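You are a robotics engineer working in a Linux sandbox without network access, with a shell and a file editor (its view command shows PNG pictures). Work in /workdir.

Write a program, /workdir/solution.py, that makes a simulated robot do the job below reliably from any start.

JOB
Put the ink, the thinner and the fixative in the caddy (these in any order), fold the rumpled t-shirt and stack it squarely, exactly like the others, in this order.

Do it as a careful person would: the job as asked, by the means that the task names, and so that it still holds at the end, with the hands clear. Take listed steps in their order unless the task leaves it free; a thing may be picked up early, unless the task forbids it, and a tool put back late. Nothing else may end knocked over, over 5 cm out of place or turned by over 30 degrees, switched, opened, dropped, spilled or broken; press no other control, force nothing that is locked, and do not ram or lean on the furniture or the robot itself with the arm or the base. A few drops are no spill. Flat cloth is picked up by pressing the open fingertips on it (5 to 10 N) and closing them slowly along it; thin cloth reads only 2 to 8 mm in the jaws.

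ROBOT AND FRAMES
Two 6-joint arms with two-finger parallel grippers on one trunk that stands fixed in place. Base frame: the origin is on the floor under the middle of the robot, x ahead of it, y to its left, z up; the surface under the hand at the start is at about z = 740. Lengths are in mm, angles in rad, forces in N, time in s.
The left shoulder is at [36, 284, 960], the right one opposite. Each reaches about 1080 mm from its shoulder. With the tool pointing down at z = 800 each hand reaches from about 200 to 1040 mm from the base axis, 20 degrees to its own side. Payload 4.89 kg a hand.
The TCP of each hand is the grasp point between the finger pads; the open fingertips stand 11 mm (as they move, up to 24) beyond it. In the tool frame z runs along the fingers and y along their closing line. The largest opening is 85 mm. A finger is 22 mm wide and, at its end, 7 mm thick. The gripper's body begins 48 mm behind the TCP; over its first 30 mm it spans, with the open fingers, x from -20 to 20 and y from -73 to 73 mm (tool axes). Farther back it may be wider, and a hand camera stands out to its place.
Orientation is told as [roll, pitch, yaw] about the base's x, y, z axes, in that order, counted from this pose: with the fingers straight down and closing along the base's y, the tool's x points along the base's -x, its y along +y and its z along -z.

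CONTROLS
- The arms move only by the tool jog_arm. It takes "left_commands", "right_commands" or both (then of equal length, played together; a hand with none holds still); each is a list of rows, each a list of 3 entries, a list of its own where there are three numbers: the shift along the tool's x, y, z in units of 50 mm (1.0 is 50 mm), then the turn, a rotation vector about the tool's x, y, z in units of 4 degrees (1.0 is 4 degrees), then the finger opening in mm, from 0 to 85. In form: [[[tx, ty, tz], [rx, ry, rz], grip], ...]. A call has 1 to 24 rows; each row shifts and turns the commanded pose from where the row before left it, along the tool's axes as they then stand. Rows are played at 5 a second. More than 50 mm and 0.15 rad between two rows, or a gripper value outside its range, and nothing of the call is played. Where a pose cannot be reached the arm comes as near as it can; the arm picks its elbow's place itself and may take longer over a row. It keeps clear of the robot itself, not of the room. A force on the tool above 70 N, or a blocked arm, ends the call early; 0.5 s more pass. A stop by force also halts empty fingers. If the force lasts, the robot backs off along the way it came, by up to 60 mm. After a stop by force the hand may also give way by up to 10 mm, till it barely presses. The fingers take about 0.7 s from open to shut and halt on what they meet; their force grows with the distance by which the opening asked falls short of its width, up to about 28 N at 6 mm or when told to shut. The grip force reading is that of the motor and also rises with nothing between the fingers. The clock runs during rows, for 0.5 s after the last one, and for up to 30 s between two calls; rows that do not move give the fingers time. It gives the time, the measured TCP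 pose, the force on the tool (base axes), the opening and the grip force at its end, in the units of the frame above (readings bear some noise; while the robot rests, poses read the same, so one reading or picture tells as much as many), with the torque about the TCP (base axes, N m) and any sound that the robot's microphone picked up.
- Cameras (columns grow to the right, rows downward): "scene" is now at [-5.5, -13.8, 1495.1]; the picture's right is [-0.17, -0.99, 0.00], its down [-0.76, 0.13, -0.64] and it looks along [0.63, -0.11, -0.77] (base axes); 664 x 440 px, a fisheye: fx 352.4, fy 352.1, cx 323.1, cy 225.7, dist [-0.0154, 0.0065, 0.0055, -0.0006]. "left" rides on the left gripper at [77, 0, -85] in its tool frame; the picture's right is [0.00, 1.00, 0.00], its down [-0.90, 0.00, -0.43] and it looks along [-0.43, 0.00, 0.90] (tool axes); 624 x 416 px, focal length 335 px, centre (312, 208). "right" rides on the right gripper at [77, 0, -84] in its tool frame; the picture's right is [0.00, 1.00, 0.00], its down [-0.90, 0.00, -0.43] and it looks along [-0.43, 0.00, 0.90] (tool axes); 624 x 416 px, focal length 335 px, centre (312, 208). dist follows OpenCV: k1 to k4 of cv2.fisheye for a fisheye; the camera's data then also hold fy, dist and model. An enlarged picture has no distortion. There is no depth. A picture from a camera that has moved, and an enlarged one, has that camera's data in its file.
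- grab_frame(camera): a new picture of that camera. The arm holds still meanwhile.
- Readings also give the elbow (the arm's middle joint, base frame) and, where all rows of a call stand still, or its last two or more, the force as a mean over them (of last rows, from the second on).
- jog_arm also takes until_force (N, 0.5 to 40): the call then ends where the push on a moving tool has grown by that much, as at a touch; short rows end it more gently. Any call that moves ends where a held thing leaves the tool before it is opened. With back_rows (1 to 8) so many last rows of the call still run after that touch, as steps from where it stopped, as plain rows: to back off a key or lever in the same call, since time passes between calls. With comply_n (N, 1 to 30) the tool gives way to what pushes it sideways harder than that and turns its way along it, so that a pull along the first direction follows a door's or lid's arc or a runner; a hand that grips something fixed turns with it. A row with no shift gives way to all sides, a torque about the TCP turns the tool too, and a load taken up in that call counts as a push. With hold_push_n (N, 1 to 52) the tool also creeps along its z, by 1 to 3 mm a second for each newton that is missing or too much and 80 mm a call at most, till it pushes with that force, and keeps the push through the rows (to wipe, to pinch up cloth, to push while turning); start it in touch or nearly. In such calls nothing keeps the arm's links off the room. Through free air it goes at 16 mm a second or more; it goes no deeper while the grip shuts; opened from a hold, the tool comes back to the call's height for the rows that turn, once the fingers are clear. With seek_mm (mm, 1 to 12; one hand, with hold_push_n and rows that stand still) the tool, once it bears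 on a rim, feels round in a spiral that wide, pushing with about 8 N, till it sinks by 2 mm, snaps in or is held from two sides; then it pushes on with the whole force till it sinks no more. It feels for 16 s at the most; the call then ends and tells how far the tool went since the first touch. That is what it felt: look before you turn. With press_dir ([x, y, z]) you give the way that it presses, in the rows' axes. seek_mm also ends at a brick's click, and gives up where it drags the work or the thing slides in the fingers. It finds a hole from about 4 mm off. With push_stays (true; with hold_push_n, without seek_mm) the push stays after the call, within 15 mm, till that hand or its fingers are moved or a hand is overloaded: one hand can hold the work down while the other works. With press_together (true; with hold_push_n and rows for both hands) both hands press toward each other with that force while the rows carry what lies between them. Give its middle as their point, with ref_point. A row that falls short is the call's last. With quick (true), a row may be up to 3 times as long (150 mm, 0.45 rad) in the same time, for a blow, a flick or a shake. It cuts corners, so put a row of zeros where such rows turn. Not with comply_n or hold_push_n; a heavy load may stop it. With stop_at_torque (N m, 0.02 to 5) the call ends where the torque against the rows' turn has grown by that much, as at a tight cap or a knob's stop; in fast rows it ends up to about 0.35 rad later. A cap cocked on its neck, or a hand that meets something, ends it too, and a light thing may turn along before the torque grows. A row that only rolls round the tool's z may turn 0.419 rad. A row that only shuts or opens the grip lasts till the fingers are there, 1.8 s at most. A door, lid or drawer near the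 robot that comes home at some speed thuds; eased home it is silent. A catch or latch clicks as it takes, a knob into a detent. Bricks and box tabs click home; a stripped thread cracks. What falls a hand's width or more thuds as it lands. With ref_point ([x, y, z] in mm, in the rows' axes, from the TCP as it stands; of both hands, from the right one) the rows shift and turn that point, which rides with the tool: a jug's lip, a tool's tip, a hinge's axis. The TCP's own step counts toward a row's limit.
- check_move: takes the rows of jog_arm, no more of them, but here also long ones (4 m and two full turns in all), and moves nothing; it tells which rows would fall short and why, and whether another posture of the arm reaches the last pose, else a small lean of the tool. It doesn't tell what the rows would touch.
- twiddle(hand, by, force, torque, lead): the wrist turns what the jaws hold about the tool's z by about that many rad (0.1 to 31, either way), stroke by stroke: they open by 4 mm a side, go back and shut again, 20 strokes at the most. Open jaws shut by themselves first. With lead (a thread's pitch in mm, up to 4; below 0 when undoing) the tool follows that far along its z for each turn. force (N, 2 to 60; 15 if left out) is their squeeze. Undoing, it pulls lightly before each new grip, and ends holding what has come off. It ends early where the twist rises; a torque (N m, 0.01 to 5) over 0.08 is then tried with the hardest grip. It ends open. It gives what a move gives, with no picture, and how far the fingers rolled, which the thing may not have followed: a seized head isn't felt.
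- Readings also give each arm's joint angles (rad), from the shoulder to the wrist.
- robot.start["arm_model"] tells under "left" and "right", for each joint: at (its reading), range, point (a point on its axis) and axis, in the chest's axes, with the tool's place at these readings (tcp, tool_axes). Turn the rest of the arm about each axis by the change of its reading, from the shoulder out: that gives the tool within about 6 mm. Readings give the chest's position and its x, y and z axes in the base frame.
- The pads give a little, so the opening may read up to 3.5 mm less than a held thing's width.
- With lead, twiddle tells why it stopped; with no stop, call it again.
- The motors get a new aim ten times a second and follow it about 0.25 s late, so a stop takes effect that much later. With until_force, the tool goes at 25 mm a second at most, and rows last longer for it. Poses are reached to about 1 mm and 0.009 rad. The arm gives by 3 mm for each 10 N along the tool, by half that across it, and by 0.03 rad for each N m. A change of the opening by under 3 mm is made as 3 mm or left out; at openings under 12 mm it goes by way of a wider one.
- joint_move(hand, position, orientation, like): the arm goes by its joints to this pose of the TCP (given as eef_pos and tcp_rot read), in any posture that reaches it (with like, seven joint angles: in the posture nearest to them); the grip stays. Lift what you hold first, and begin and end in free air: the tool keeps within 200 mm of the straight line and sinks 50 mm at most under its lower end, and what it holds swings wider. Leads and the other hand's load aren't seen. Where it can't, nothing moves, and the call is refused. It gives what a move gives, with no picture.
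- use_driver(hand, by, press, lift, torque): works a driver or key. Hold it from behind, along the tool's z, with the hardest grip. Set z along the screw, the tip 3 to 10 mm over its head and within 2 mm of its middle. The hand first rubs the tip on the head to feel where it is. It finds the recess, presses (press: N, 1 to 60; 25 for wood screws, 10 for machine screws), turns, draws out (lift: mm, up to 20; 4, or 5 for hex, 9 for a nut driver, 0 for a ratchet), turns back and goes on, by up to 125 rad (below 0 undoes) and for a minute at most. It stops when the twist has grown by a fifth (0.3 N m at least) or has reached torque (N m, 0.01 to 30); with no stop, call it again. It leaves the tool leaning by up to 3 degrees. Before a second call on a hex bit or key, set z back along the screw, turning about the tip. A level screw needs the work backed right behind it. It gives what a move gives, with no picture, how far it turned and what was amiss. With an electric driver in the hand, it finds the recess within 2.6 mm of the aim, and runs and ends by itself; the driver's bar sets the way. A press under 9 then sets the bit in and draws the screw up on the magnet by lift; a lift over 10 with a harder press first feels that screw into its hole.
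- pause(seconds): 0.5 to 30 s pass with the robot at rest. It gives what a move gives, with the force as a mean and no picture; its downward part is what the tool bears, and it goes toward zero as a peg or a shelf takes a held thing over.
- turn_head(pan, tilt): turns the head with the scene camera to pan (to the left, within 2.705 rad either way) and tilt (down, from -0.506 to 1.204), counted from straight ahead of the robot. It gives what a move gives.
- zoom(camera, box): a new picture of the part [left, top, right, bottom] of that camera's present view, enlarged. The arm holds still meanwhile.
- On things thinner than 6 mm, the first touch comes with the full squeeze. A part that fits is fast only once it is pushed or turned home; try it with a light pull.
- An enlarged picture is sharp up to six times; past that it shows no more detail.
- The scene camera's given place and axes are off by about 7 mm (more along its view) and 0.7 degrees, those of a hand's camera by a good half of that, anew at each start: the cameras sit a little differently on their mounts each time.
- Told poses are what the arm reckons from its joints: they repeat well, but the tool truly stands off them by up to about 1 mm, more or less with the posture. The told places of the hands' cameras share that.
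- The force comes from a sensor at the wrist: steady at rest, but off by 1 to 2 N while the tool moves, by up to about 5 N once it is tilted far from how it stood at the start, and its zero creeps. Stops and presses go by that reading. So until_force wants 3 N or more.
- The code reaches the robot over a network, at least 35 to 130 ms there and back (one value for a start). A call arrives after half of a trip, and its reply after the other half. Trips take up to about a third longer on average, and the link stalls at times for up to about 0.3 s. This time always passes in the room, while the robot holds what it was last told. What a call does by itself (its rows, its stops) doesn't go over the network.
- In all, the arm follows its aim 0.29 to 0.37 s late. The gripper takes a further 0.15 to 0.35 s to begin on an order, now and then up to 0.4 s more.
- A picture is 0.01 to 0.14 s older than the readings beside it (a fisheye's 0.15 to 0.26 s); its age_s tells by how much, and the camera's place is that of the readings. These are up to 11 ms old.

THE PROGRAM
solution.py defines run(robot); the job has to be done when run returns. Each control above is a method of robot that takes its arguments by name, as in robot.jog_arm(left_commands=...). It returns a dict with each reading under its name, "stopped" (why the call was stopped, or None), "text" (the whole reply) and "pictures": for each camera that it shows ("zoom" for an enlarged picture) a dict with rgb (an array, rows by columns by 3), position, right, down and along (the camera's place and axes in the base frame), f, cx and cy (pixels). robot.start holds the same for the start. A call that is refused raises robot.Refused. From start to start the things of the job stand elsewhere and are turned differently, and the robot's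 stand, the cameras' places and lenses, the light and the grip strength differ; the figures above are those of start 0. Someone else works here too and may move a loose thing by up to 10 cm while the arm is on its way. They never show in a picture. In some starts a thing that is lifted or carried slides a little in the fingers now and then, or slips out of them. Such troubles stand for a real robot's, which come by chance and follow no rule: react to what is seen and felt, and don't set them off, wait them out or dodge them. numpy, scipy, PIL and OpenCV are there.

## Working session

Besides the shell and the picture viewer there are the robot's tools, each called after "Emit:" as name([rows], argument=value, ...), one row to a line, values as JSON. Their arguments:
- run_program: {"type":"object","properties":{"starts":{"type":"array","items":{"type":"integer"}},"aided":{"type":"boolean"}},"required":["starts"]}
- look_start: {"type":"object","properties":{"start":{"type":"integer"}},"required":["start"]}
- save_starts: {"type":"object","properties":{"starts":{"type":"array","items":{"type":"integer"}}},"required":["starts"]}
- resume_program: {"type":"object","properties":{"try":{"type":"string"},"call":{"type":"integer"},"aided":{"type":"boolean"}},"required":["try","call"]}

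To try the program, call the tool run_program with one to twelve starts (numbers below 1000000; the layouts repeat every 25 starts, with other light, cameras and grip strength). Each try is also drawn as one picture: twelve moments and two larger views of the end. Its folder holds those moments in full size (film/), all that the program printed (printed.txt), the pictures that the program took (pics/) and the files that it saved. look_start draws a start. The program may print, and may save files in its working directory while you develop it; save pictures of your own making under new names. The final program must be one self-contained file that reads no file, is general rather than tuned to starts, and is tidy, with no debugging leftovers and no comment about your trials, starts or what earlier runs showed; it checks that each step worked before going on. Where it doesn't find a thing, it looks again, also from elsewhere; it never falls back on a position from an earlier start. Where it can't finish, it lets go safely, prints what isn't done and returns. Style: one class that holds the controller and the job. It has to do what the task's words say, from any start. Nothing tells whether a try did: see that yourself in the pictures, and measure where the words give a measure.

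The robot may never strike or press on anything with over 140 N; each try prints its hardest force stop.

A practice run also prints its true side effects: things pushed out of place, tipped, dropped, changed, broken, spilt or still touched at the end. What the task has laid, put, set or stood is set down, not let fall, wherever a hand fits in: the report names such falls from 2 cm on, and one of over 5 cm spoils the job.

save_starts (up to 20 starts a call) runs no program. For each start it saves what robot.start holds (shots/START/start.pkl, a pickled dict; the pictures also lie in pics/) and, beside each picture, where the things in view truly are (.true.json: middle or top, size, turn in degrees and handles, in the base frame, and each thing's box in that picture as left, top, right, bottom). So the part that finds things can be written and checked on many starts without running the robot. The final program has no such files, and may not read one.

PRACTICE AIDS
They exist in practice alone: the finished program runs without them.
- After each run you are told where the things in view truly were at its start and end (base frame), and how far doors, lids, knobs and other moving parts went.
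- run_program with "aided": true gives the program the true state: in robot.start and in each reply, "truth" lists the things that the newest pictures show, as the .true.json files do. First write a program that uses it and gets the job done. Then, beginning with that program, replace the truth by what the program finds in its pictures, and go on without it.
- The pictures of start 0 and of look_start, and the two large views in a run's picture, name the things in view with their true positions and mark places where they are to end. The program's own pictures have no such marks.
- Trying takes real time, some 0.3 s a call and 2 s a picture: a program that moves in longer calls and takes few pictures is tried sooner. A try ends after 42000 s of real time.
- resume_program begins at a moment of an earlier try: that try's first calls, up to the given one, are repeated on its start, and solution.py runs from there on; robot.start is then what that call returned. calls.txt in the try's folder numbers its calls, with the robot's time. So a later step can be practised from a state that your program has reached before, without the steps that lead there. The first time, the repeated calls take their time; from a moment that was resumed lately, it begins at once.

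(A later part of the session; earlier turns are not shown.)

```bash
cd /workdir; sed -n 330,630p src/4_shirt.py
```

```text
            frame = first, unit(last - first)
        return place(frame, local(frame, self.cloth)[0].min()), frame[1]

    def flat_frame(self, hem):
        """The shirt's frame, from the collar toward the hem, if it lies flat all the way; else None."""
        frame = self.centred(((hem[0] + hem[1]) / 2, -left_of(unit(hem[0] - hem[1]))), 28, 45)
        along, across = local(frame, self.cloth)
        body = [place(frame, a, b) for a in range(35, 400, 12) for b in np.linspace(-1, 1, 21) * min(a + 40, 135)]
        flat = 415 < along.max() < 480 and np.abs(across).max() < 270 and self.on_cloth(np.array(body)).mean() > 0.97
        return frame if flat else None

    def flatten(self):
        """Lifts and lays the shirt until it lies flat on its face in the fold place; gives its frame."""
        guess = expected = last_lay = None
        failures = 0
        best_place = self.fold_place()
        for _ in range(20):
            self.check_time()
            try:
                if failures > 1:
                    guess, expected, last_lay, failures = None, None, None, 0
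                    self.start_afresh()
                self.look_at_shirt(guess)
                fold_place = best_place
                hem = self.find_hem(expected)
                frame = hem and self.flat_frame(hem)
                face_down = self.print_area < 1500
                if last_lay and frame and face_down and frame[1] @ fold_place[1] > 0.93 and (
                        length(place(frame, 220) - place(fold_place, 220)) < 80):
                    return frame
                points = self.grip_points(hem or self.far_corners(last_lay))
                if frame:
                    points = points if face_down else points[::-1]
                    if abs(wrap(bearing(points[0] - points[1]) - 90)) > 112:
                        points, fold_place = points[::-1], self.fold_place(angles=[-88])
                else:
                    points = sorted((points, points[::-1]), key=self.awkwardness)[failures]
                points = dict(zip(SIDE, points))
                needy = max(SIDE, key=lambda hand: length(points[hand] - BASE[hand]))
                if length(points[needy] - BASE[needy]) > (1070 if frame else 1010):
                    guess, last_lay = (self.cloth_centre + self.fetch(points[needy], needy)) / 2, None
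                    continue
                laid, ends = self.spread(points, bool(hem), fold_place)
                by_hem = bool(hem) and length(ends[0] - ends[1]) <= 345
                guess, last_lay, failures = place(laid, -210 if by_hem else -150), (laid, ends), 0
                expected = laid[1] if by_hem else -laid[1]
            except self.setbacks as setback:
                if self.recover(setback):
                    guess = expected = last_lay = None
                    failures = 0
                else:
                    failures += 1
        raise RuntimeError("the t-shirt doesn't come flat")

    def awkwardness(self, points):
        """How badly a pair of points suits the left and the right hand."""
        leans = [self.lean_needed(hand, point, TABLE) for hand, point in zip(SIDE, points)]
        return sum(leans) + 0.3 * (points[1][1] - points[0][1])

    def far_corners(self, last_lay):
        """Two corners to lift by: the one that hung lowest and the held one farther from it, or the two farthest apart."""
        corners = self.corners()
        if last_lay is not None:
            frame, ends = last_lay
            lowest = corners[local(frame, corners)[0].argmin()]
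            held = corners[length(corners - max(ends, key=lambda end: length(end - lowest))).argmin()]
            if length(held - lowest) > 200:
                return [held, lowest]
        return list(max(itertools.combinations(corners, 2), key=lambda pair: length(pair[0] - pair[1])))

    # ---------------------------------------------------------------- folding and stacking

    def collar_lane(self, frame):
        """How far the collar's middle, between its two tips, lies to the left of a frame that starts at the collar."""
        along, across = local(frame, self.cloth)
        lanes = np.arange(-90, 91, 2.0)
        rim = np.array([along[np.abs(across - lane) < 2].min(initial=along.min() + 45) for lane in lanes])
        tips = np.minimum(rim[:-10] + rim[10:] - 2 * rim[5:-5], 12)
        return lanes[29:-29][ndimage.gaussian_filter1d(tips[:-48] + tips[48:], 1.5).argmax()]

    def demand(self, errors, limit, complaint):
        """Raises if an error passes the limit, which widens as time runs short."""
        if np.abs(errors).max() > limit * np.interp(self.state["clock"] / TIME_LIMIT, (0.4, 0.8), (1, 1.6)):
            raise RuntimeError(complaint)

    def flap(self, frame, side, crease, part):
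        """Where to pinch a part of one side, and where to lay it for the side to fold along a crease."""
        station, closeness, slack = part
        along, across = local(frame, self.cloth)
        start = self.grip_point(side * across - closeness * np.abs(along - station), left_of(frame[1]))
        along, across = local(frame, start)
        return start, place(frame, along, side * min(2 * crease + slack - side * across, 60))

    def turning(self, frame, flaps, teams, least_height=32):
        """The options for turning flaps over at once, each team of hands taking them in its order."""
        starts, goals = zip(*flaps)
        return self.options([self.arcs(dict(zip(team, starts)), dict(zip(team, goals)), 16, roll, least_height)
                             for roll in ROLLS for team in teams], yaw=bearing(frame[1]))

    def turn_over(self, frame, tracks):
        self.carry(tracks, 30, needs_all=False)
        self.let_go(tracks)
        self.look_at_shirt(place(frame, 220), height=10)

    def turn_singly(self, frame, start, goal, least_height=32):
        self.turn_over(frame, self.grasp(self.turning(frame, [(start, goal)], [[hand] for hand in SIDE], least_height)))

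    def fold_side(self, frame, side, crease, other_half):
        """Folds one side in, at once if both hands reach it, else seam first; gives the shirt's frame after that.

        The crease is to be this far from the middle, and at the hem the other edge is other_half from it.
        """
        def found_again(frame):
            collar = place(frame, local(frame, self.cloth)[0].min(), self.collar_lane(frame))
            return collar, unit(place(frame, 400, self.edges(frame, 400)[int(side < 0)] + side * other_half) - collar)

        frame = found_again(frame)
        sleeve, seam, corner = (self.flap(frame, side, crease, part) for part in (SLEEVE, SEAM, CORNER))
        teams = [team for team in itertools.permutations(SIDE) if self.lean_needed(team[1], corner[0], TABLE) < 9]
        together = self.turning(frame, [sleeve, corner], teams)
        if together and self.choose(together, (0, -20, 20))[1] > 6:
            self.turn_over(frame, self.grasp(together, (0, -20, 20)))
        else:
            self.turn_singly(frame, *seam, least_height=42)
            self.turn_singly(frame, self.flap(frame, side, crease, SLEEVE)[0], sleeve[1])
        for mends_left in (3, 2, 1, 0):
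            frame = found_again(frame)
            along, across = local(frame, self.cloth)
            shoulder, hem = ((side * across)[part].max() for part in (along < 260, along > 330))
            waist = side * self.edges(frame, 300)[int(side > 0)]
            if max(shoulder, hem) <= crease + 36 and hem <= waist + 24:
                return frame
            if mends_left and shoulder > crease + 36:
                self.turn_singly(frame, *self.flap(frame, side, crease, SLEEVE))
            elif mends_left:
                start = self.flap(frame, side, crease, STRAY_CORNER)[0]
                self.turn_singly(frame, start, place(frame, along.max() - 16, side * 40), least_height=50)
        raise RuntimeError("a side doesn't stay folded")

    def fold_sides(self, frame):
        """Folds the flat shirt to a strip; gives the strip's frame."""
        first = -1 if length(place(frame, 220, -150)) < length(place(frame, 220, 150)) else 1
        frame = self.fold_side(frame, first, FOLDED_HALF_WIDTH, np.ptp(self.edges(frame, 400)) / 2)
        excess = first * self.edges(frame, 120)[int(first > 0)] - FOLDED_HALF_WIDTH
        frame = self.fold_side(frame, -first, FOLDED_HALF_WIDTH - np.clip(0.4 * excess, -6, 6), FOLDED_HALF_WIDTH)
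        frame = self.centred(frame, 90, 50)
        widths = np.array([np.ptp(self.edges(frame, station)) for station in (90, 150, 220)])
        self.demand(widths - 2 * FOLDED_HALF_WIDTH - 6, 24, "the strip is not as wide as the pile")
        self.demand(local(frame, self.cloth)[1], FOLDED_HALF_WIDTH + 32, "the sides aren't folded straight")
        lane = self.collar_lane(frame)
        self.demand(lane, 22, "the collar is off the middle")
        return place(frame, 0, lane / 2), frame[1]

    def end_corners(self, frame, inset, margin):
        """Places for the two hands just inside the corners of a strip's far end, and the strip's length."""
        along, across = local(frame, self.cloth)
        end = np.median([along[np.abs(across - lane) < 5].max(initial=0) for lane in np.linspace(-60, 60, 7)])
        edges = self.edges(frame, end - 32)
        return {"left": place(frame, end - inset, edges[1] - margin),
                "right": place(frame, end - inset, edges[0] + margin)}, end

    def fold_hem(self, frame):
        """Folds the hem up to the collar; gives the packet's frame."""
        starts, end = self.end_corners(frame, 28, 20)
        station = 2 * FOLDED_LENGTH - (end - 28) + 33
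        lanes = local(frame, np.array([starts[hand] for hand in SIDE]))[1]
        half_span = min(np.ptp(lanes) / 2, FOLDED_HALF_WIDTH - 20)
        goals = {hand: place(frame, station, lanes.mean() + side * half_span) for hand, side in SIDE.items()}
        options = self.options([self.arcs(starts, goals, 29, roll) for roll in ROLLS], (22, 30))
        self.carry(self.grasp(options, (0,), press=True), 30)
        self.let_go(SIDE)
        self.look_at_shirt(place(frame, 115), NARROW, height=16)
        along = local(frame, self.cloth)[0]
        axis = unit(place(frame, along.max() - 35, self.edges(frame, along.max() - 35).mean()) - frame[0])
        frame = frame[0] + along.min() * axis, axis
        self.demand(np.ptp(along) - FOLDED_LENGTH - 3, 22, "the packet is not as long as the pile")
        self.demand(local(frame, self.cloth)[1], FOLDED_HALF_WIDTH + 29, "the hem isn't folded straight")
        return frame

    def stack(self, frame):
        """Lifts the packet by its fold and lays it, face up, on the pile."""
        starts, end = self.end_corners(frame, 22, 24)
        self.measure_pile()
        before = self.overview()[0]
        pile, top, hang = self.pile[0], TABLE + 40, end - 25
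        centre, span = (starts["left"] + starts["right"]) / 2, length(starts["left"] - starts["right"])
        aside = local(frame, centre)[1]
        angle, pile_angle = bearing(frame[1]) + 90, bearing(pile[1]) + 90
        last = 42 - end / 2
        raised = [*centre - 0.8 * hang * frame[1], top + hang + 20, angle]
        waypoints = [self.abreast(centre - back * frame[1], TABLE + height, angle, span)
                     for back, height in ((0, 0), (15, 50))]
        waypoints += self.swing([*centre, TABLE, angle], raised, span)
        waypoints += self.swing(raised, [*place(pile, last + hang + 40, aside), top + hang + 50, pile_angle], span)
        lowering = [self.abreast(place(pile, last + short, aside), top + height, pile_angle, span)
                    for short, height in ((hang + 30, hang), (25, 45), (0, 28))]
        tracks = self.grasp(self.options([waypoints + lowering], (18, 26)), (0,), 50, press=True, least_width=3.5)
        self.carry({hand: track[:-3] for hand, track in tracks.items()})
        self.lay_squarely({hand: track[-4:] for hand, track in tracks.items()}, (place(pile, last, aside), pile[1]), before)
        self.let_go(SIDE, 34)

    def lay_squarely(self, tracks, end, before):
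        """Lowers the hanging packet onto the pile, then draws it on or lays it anew till its collar is over the one below.

        The tracks lead from where it hangs to the frame at their end; the picture shows the pile without it.
        """
        goal, steps = end, (1, 2, 3)
        for _ in range(3):
            turn = wrap(bearing(goal[1]) - bearing(end[1]))
            self.carry({hand: [self.pose(place(goal, *local(end, pose[:2])), pose[2], pose[5] + turn, 0, pose[3:5])
                               for pose in (track[step] for step in steps)] for hand, track in tracks.items()}, 30)
            offset = self.collar_offset(before, self.picture("scene"))
            if offset is None:
                return
            beyond, beside = offset
            self.demand(beside, 25, "the packet hangs askew")
            if abs(beside) > 13:
                goal, steps = shifted(goal, -beyond, 0, -0.7 * np.degrees(beside / 175)), (2, 1, 0, 1, 2, 3)
            elif abs(beyond) > 9:
                goal, steps = shifted(goal, -beyond, 0, 0), (3,) if beyond > 0 else (2, 1, 0, 1, 2, 3)
            else:
                return

    def stack_fault(self):
        """How far the stack's edges, its size, its turn or its print's middle are off those of the pile before."""
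        frame, half, _ = self.pile
        now = self.find_pile(self.survey(frame[0], 450, NARROW), TABLE + 58)
        if now is None:
            return np.inf
        (centre, axis), growth, motif = now[0], now[1] - half, now[2]
        overhang = np.abs(local(frame, centre)) + growth
        return max(*overhang, *2 * growth - 4, 150 * length(axis - frame[1]), abs(local(frame, motif)[1]))

    def take_off_pile(self):
        frame = self.pile[0]
        self.cloth_centre = frame[0]
        self.move_clear(place(frame, 50), TABLE + 52, bearing(frame[1]))

    def fold_and_stack(self):
        self.measure_pile()
        on_pile = False
        for _ in range(4):
            try:
                if on_pile:
                    self.check_time(needed=350)
                    on_pile = False
                    self.take_off_pile()
                self.stack(self.fold_hem(self.fold_sides(self.flatten())))
                on_pile = True
                if self.stack_fault() < STACK_TOLERANCE:
                    return
            except self.setbacks as setback:
                self.recover(setback)
        raise RuntimeError("it doesn't come out square")

    # ---------------------------------------------------------------- the whole job

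    def check_time(self, needed=0):
        if self.state["clock"] + needed > TIME_LIMIT:
            raise TimeoutError("out of time")

    def recover(self, setback):
        """Gets the hands free after a setback, setting down what they hold; tells whether they had lifted it."""
        print(f"Setback at {self.state['clock']:.0f} s: {setback}.")
        shut = [hand for hand in SIDE if self.opening[hand] == 0]
        holding = [hand for hand in shut if self.holds(hand)]
        bottle = [hand for hand in holding if self.width(hand) > 20]
        high = [hand for hand in holding if self.where(hand)[2] > TABLE + 70
                or self.off_box(self.boxes["pile"], self.where(hand)[:2]) < 0]
        moved = any(self.where(hand)[2] > TABLE + 40 for hand in shut)
        try:
            if bottle:
                self.move({bottle[0]: [self.altered(self.where(bottle[0]), z=BOTTLE_GRIP)]}, until_force=4)
            elif high:
                self.trail(high[0])
        except self.setbacks as second:
            print(f"It can't be set down properly: {second}.")
        shut = [hand for hand in shut if self.opening[hand] == 0]
        if shut:
            self.let_go(shut, 44)
        return moved

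    def run(self):
        bottles = self.stow_bottles, "the bottles are not all in the caddy"
        for step, undone in (bottles, (self.fold_and_stack, "the t-shirt is not neatly folded and stacked"), bottles):
            try:
                step()
            except (TimeoutError, *self.setbacks) as reason:
                print(f"Not done: {undone} ({reason}).")
        try:
            self.travel(REST)
        except self.setbacks as reason:
            print(f"The arms are not back at rest ({reason}).")


def run(robot):
    Job(robot).run()
```

View /workdir/view/st238.png

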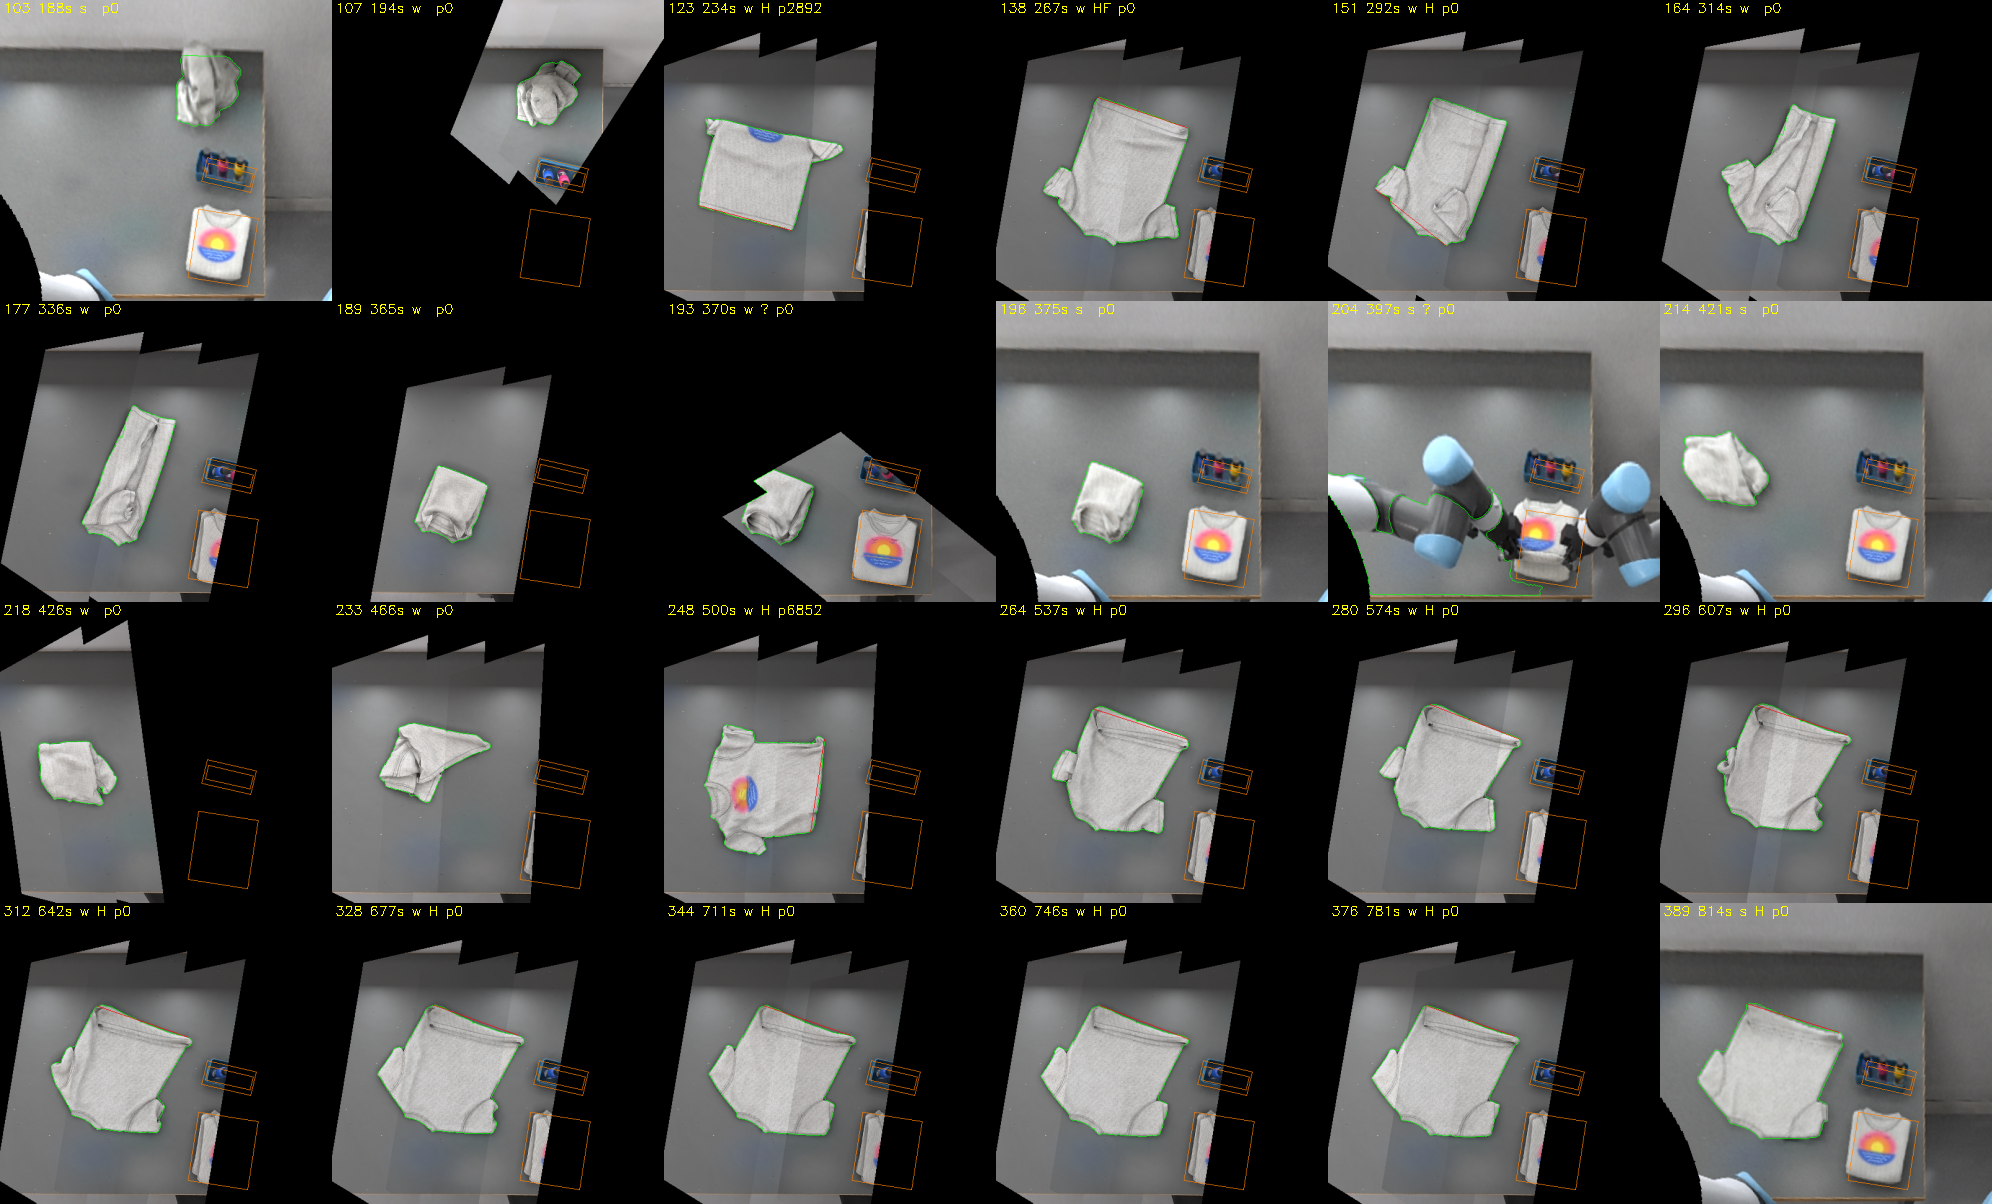

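View /workdir/view/st245.png

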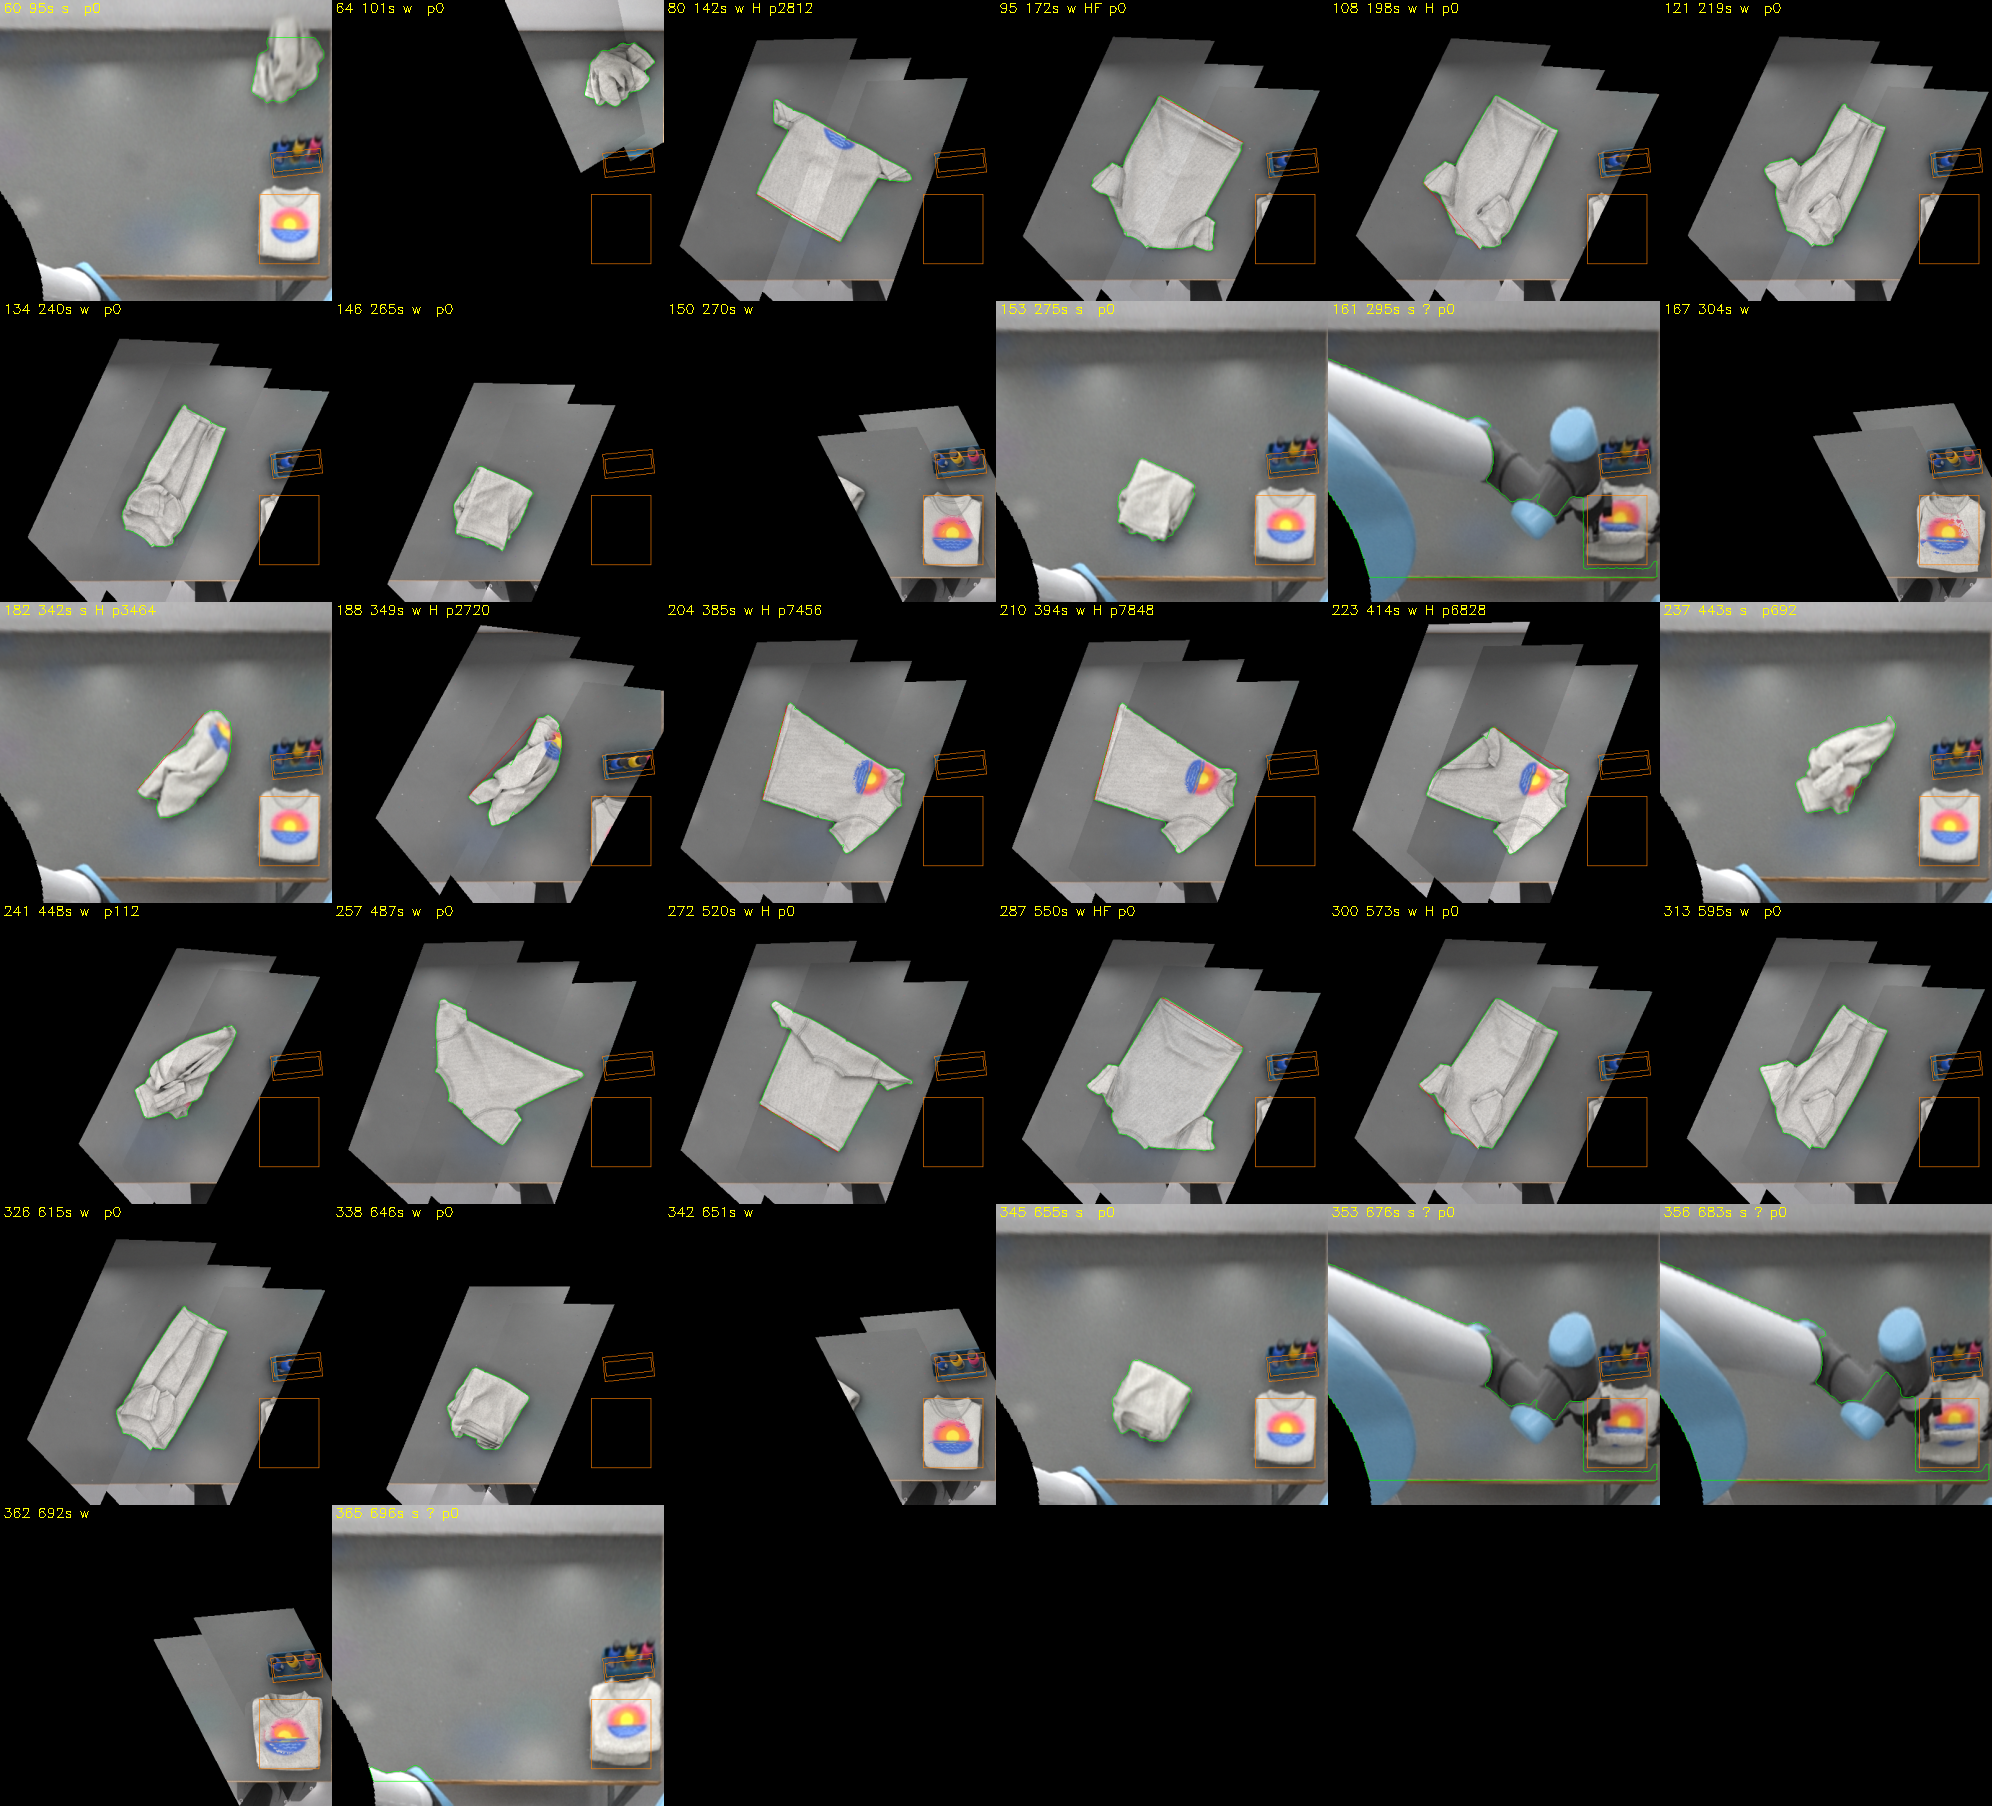

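View /workdir/view/st234.png

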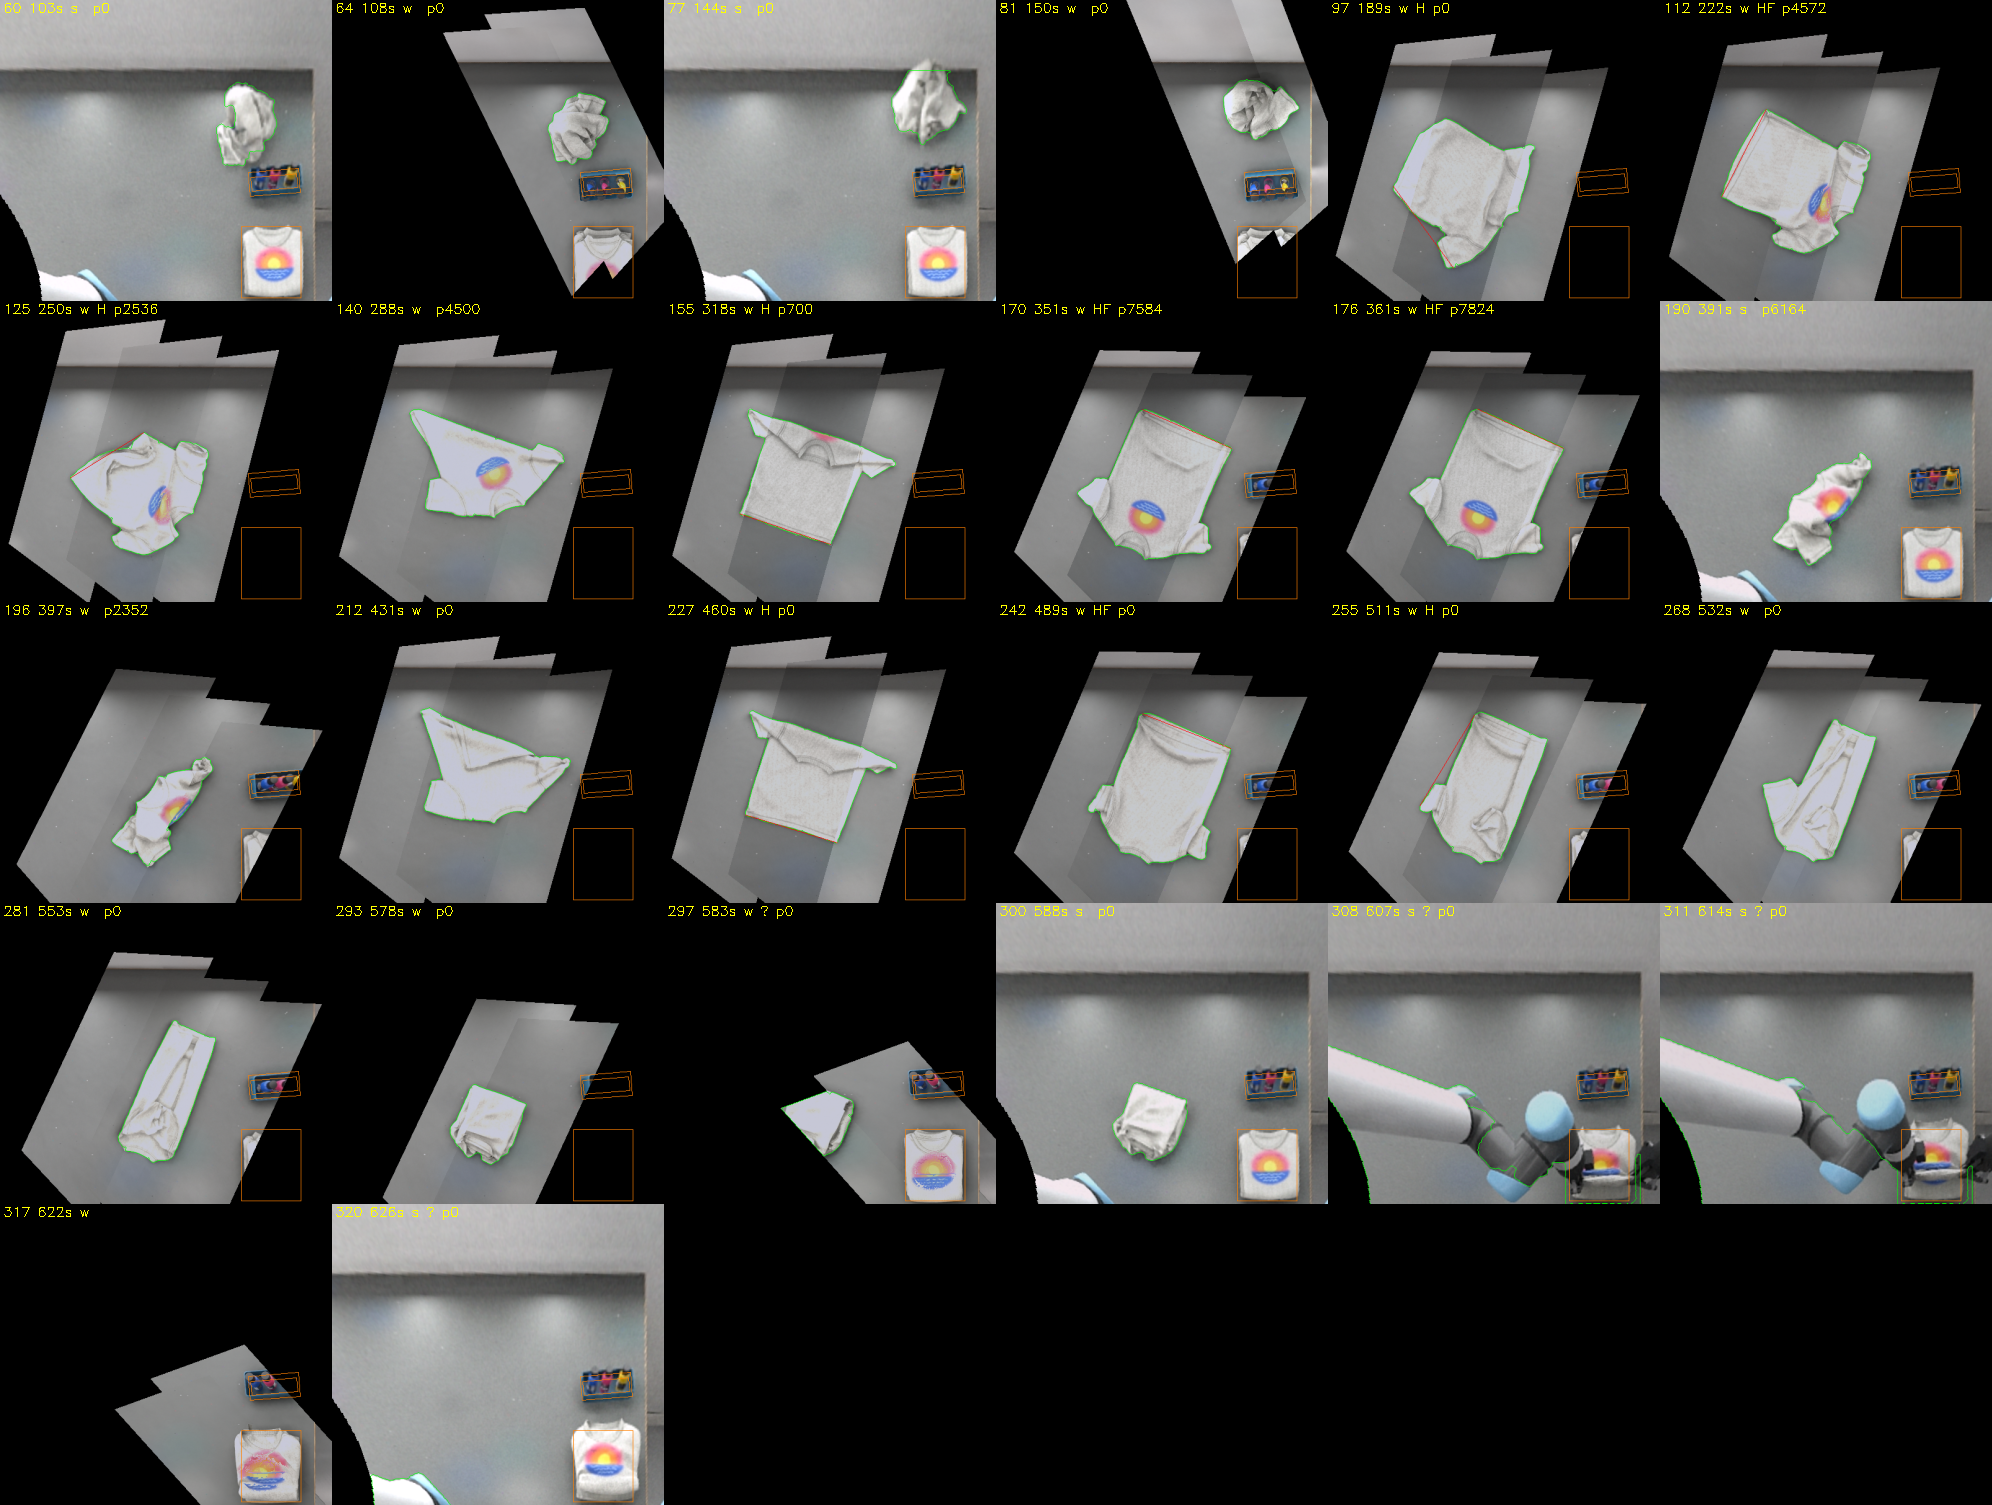

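```bash
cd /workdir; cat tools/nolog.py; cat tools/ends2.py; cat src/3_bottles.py
```

```text
"""helpers for runs without log.txt"""
exec(open('/workdir/tools/vt.py').read())
def pics(run):
    F=[f for f in sorted(glob.glob(f'/workdir/runs/{run}/pics/*.png')) if '/000_' not in f]
    C=[l.split() for l in open(f'/workdir/runs/{run}/calls.txt') if 'grab_frame' in l]
    assert len(F)==len(C),(len(F),len(C))
    return [(int(c[0]),float(c[1]),f.split('_')[-1][:-4],f) for c,f in zip(C,F)]
def groups(run):
    G=[]
    for n,t,cam,f in pics(run):
        z=json.load(open(f[:-4]+'.json'))['position'][2]
        kind='scene' if cam=='scene' else 'wide' if z>1175 else 'caddy' if z>1120 else 'bottle'
        if G and kind=='wide'==G[-1]['kind'] and n-G[-1]['n']<=2 and cam==G[-1]['cam'] and t-G[-1]['t']<3.6: G[-1]['f'].append(f); G[-1].update(n=n,t=t)
        else: G.append(dict(n=n,t=t,cam=cam,kind=kind,f=[f]))
    return G
def setup2(run):
    st=int(run.split('start')[1]); j=Job(R(load(st%25))); G=groups(run); p=[getpic(j,G[0]['f'][0])]; pile=j.find_pile(p,TABLE+35)
    j.boxes['pile']=pile[0],pile[1]+8,TABLE+45; j.find_table(p); j.boxes.update(j.find_caddy(p))
    for i,g in enumerate(G):
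        if g['kind']=='caddy':
            c=j.find_caddy([getpic(j,g['f'][0])]); c and j.boxes.update(c)
        if g['kind']=='wide' and len(g['f'])==2:
            P=[getpic(j,f) for f in g['f']]; j.pile=pile=j.find_pile(P,777); j.boxes['pile']=pile[0],pile[1]+8,TABLE+45; j.find_table(P); return j,G,i
"""ends2.py PRE OUT starts: pile before / last hand view / last head view"""
import sys; exec(open('/workdir/tools/nolog.py').read())
pre,out=sys.argv[1:3]; ims=[]
def fine(j,P,fr,z,s=1.0):
    a,b=np.arange(165,-165,-s),np.arange(150,-150,-s)
    Q=place(fr,a[:,None,None],b[None,:,None]); Q=np.dstack([Q,np.full(Q.shape[:2],z)]); im=np.zeros(Q.shape,np.float32); best=np.full(Q.shape[:2],1e9)
    for p in P:
        c,r,_=j.project(p,Q); ok=cv2.remap(p['free'],c,r,cv2.INTER_NEAREST)>0; ok|=p.get('model')=='fisheye'; d=np.where(ok,length(Q[...,:2]-p['position'][:2]),1e9); t=d<best; im[t]=cv2.remap(np.float32(p['rgb']),c,r,cv2.INTER_CUBIC)[t]; best=np.minimum(best,d)
    im=u8(im*215/np.percentile(im,95)); cv2.rectangle(im,(int((150-94.5)/s),int((165-114.5)/s)),(int((150+94.5)/s),int((165+114.5)/s)),(0,255,0)); return im
for st in sys.argv[3:]:
    run=f'{pre}_start{st}'; j,G,k=setup2(run); fr=j.pile[0]
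    W=[i for i,g in enumerate(G) if g['kind']=='wide' and len(g['f'])==2 and length(np.array(json.load(open(g['f'][1][:-4]+'.json'))['position'][:2])-fr[0])<120]; i=W[-1]
    P=[getpic(j,f) for f in G[i]['f']]; j.survey=lambda *a:P; fault=j.stack_fault()
    held=[g for g in G[W[-2]:i] if g['kind']=='scene']; off=[j.collar_offset(getpic(j,held[0]['f'][0]),getpic(j,g['f'][0])) for g in held[1:]]
    print(st,'t',G[i]['t'],'fault %.0f'%fault,'offsets',[o and tuple(np.round(o).astype(int).tolist()) for o in off])
    last=[g for g in G[i:] if g['kind']=='scene']
    for im in (fine(j,P,fr,798),fine(j,[getpic(j,(last or held)[0]['f'][0])],fr,798)): cv2.putText(im,st,(3,14),0,.5,(255,255,0)); ims.append(im)
sheet(out,ims,6)
    def find_things(self, first_pan=0):
        """Finds the pile, the table's edges and the caddy from the head; gives the pictures that show them."""
        for pan in np.roll(PANS, -first_pan):
            pictures = self.overview(float(pan))
            if self.table is None:
                pile = self.find_pile(pictures, TABLE + 35)
                if pile is None:
                    continue
                self.boxes["pile"] = pile[0], pile[1] + 8, TABLE + 45
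                self.find_table(pictures)
            caddy = self.find_caddy(pictures)
            if caddy is not None:
                self.boxes.update(caddy)
                return pictures
        raise RuntimeError("the pile or the caddy is not in sight")

    def measure_pile(self):
        """Measures the pile from above."""
        for _ in range(2):
            pictures = self.survey(self.boxes["pile"][0][0], 450, NARROW)
            pile = self.find_pile(pictures, TABLE + 37)
            if pile is not None:
                self.pile = pile
                self.boxes["pile"] = pile[0], pile[1] + 8, TABLE + 45
                self.find_table(pictures)
                return
            self.table = None
            self.find_things()
        raise RuntimeError("the pile is not in sight")

    # ---------------------------------------------------------------- the bottles

    def measure_caddy(self, hand=None):
        """Measures the caddy from above; gives the places of the bottles in it."""
        for _ in range(3):
            guess = self.boxes["caddy"][0][0]
            pictures = self.survey(guess, 420, (-90,), hand)
            caddy = self.find_caddy(pictures)
            if caddy is None:
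                self.find_things()
                continue
            self.boxes.update(caddy)
            if length(self.boxes["caddy"][0][0] - guess) < 45:
                return {name: frame[0] for name, (frame, _) in self.find_bottles(pictures, stowed=True).items()}
        raise RuntimeError("the caddy is not in sight")

    def search_bottles(self):
        """Looks over the table from above, for bottles that are hidden from the head."""
        found = {}
        for along, across in itertools.product((250, 550), (220, 520)):
            for picture in self.survey(place(self.table, along, across), 450, (-250, -50)):
                found.update(self.find_bottles([picture]))
        return found

    def stow_bottles(self):
        """Puts the bottles in the caddy one by one, until all are seen in it."""
        failures = 0
        for attempt in range(12):
            try:
                found = self.find_bottles(self.find_things(attempt // 4))
                stowed = self.measure_caddy()
                if len(stowed) == len(BOTTLE_HUES):
                    return
                if not found.keys() - stowed.keys():
                    found = self.search_bottles()
                loose = {name: frame[0] for name, (frame, _) in found.items() if name not in stowed}
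                if loose:
                    caddy = self.boxes["caddy"][0][0]
                    name = sorted(loose, key=lambda name: length(loose[name] - caddy))[failures % len(loose)]
                    self.stow(name, loose.pop(name), list(loose.values()), list(stowed.values()))
            except self.setbacks as setback:
                self.recover(setback)
                failures += 1
        raise RuntimeError("a bottle stays outside")

    def free_slot(self, stowed, start):
        """A free place in the caddy, the one farthest from where the bottle comes from."""
        slots = [place(self.boxes["caddy"][0], along) for along in (-50, 0, 50)]
        return max(slots, key=lambda slot: min([38] + [length(slot - other) for other in stowed])
                   + 0.001 * length(slot - start))

    def stow(self, name, point, loose, stowed):
        slot = self.free_slot(stowed, point)
        hand = min(SIDE, key=lambda hand: max(length(point - BASE[hand]), length(slot - BASE[hand])))
        for _ in range(3):
            found = self.find_bottles(self.survey(point, 300, (-30,), hand))
            if name not in found:
                raise RuntimeError(f"the {name} is not where it was seen")
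            (centre, axis), half_length = found.pop(name)
            shift, point = length(centre - point), centre
            if shift < 30:
                break
        others = loose + stowed + [frame[0] for frame, _ in found.values()]
        if half_length > 21.5:
            return self.stand_up(hand, (point, axis), others)
        caddy_yaw = bearing(self.boxes["caddy"][0][1])

        def finger_room(yaw):
            fingers = point + np.outer([-50, -32, 32, 50], left_of(way(yaw)))
            return min(30, self.off_box(self.boxes["pile"], fingers).min() + 5,
                       *(length(fingers - other).min() - 25 for other in others))

        yaw = max(caddy_yaw + np.arange(-90, 90, 15), key=lambda yaw: finger_room(yaw) - 0.02 * abs(yaw - caddy_yaw))
        plan = [self.pose(point, BOTTLE_GRIP, yaw, 60), self.pose(slot, BOTTLE_GRIP + 4, caddy_yaw, 60)]
        grip = self.fit(hand, self.best_tracks([{hand: plan}])[hand][0])
        self.grip_bottle(hand, grip)

        way_there = np.linspace(point, slot, 40)
        clear = self.off_box(self.boxes["pile"], way_there).min() > 15 and all(
            length(way_there - other).min() > 42 for other in others)
        for _ in range(3):
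            if self.set_down(hand, grip, slot, 48 if clear else 92):
                return
            stowed = [other for key, other in self.measure_caddy(hand).items() if key != name]
            slot, clear = self.free_slot(stowed, point), False
        raise RuntimeError(f"the {name} doesn't go into the caddy")

    def grip_bottle(self, hand, grip):
        self.travel({hand: self.backed(grip)})
        self.move({hand: [grip - np.append(54 * self.axes(grip)[:, 2], np.zeros(4))]})
        self.move({hand: [grip]}, until_force=6)
        if self.where(hand)[2] > grip[2] + 5:
            raise RuntimeError("the fingers met something on their way down")
        self.fingers([hand], 0)
        if not 26 < self.width(hand) < 34:
            self.fingers([hand], 60)
            raise RuntimeError("the bottle is not in the fingers")

    def set_down(self, hand, grip, slot, lift):
        """Carries the held bottle upright to a place in the caddy and stands it there; False if it is blocked."""
        turn = wrap(bearing(self.boxes["caddy"][0][1]) - grip[5], 180)
        goal = self.pose(slot, grip[2] + lift, grip[5] + turn, 0, length(grip[3:5]) * way(bearing(grip[3:5]) + turn))
        if abs(self.fit(hand, goal)[5] - goal[5]) > 15:
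            turn -= 180 * np.sign(turn)
            goal[3:6] = *-goal[3:5], grip[5] + turn
        now = self.where(hand)
        if not self.move({hand: [self.altered(now, z=max(now[2], goal[2])), goal]}, step=35) or self.width(hand) < 10:
            raise RuntimeError("the bottle slipped out")
        self.move({hand: [self.altered(goal, z=grip[2] + 48)]})
        self.move({hand: [self.altered(goal, z=grip[2] + 2)]}, until_force=4)
        if self.where(hand)[2] > grip[2] + 25 and self.width(hand) > 10:
            return False
        self.let_go([hand], 44)
        return True

    def stand_up(self, hand, frame, others):
        """Tips a lying bottle upright, the fingers leaning toward its foot, or lays it where there is room for that."""
        def tipping(middle, yaw):
            plan = [self.pose(middle - 6 * way(yaw), TABLE + 10, yaw, 56, -48 * way(yaw)),
                    self.pose(middle + 5 * way(yaw), TABLE + 31, yaw, 0, 42 * way(yaw))]
            tracks, room = self.choose([{hand: plan}])
            for pose in tracks[hand]:
                reached = self.fit(hand, pose)
                room = min(room, self.gap(self.body(hand, reached), standing), 20 - length(reached[3:5] - pose[3:5]),
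                           20 - 2 * abs(wrap(reached[5] - yaw, 180)))
            return tracks[hand], room

        def merit(spot, turn):
            room = min(self.room_at(spot) + 10, length(taken - spot).min(), 70)
            return 2 * min(tipping(spot, yaw + turn)[1], 12) + room - 0.05 * length(spot - middle)

        standing = np.array([[*other, TABLE + 50, 20] for other in (*others, self.boxes["caddy"][0][0])])
        middle, yaw = place(frame, 10), bearing(frame[1])
        (grip, goal), room = tipping(middle, yaw)
        if room < 3:
            self.find_cloth(self.overview(), TABLE)
            taken = standing[:, :2] if self.cloth_centre is None else np.vstack([standing[:, :2], self.cloth])
            spots = middle + np.concatenate([radius * way(np.arange(0, 360, 45.0)) for radius in (60, 140)])
            spot, turn = max(itertools.product(spots, range(-90, 91, 45)), key=lambda choice: merit(*choice))
            plan = [self.pose(middle, TABLE + 10, yaw, 46), self.pose(spot, TABLE + 9, yaw + turn, 0)]
            grip, goal = self.choose([{hand: plan}])[0][hand]
        self.grip_bottle(hand, self.fit(hand, grip))
        height = TABLE + (95 if length(goal[:2] - grip[:2]) > 100 else 52)
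        self.move({hand: [self.altered(pose, z, 0) for pose, z in ((grip, height), (goal, height), (goal, TABLE + 50))]})
        self.move({hand: [goal]}, until_force=4)
        self.let_go([hand], 56)
```

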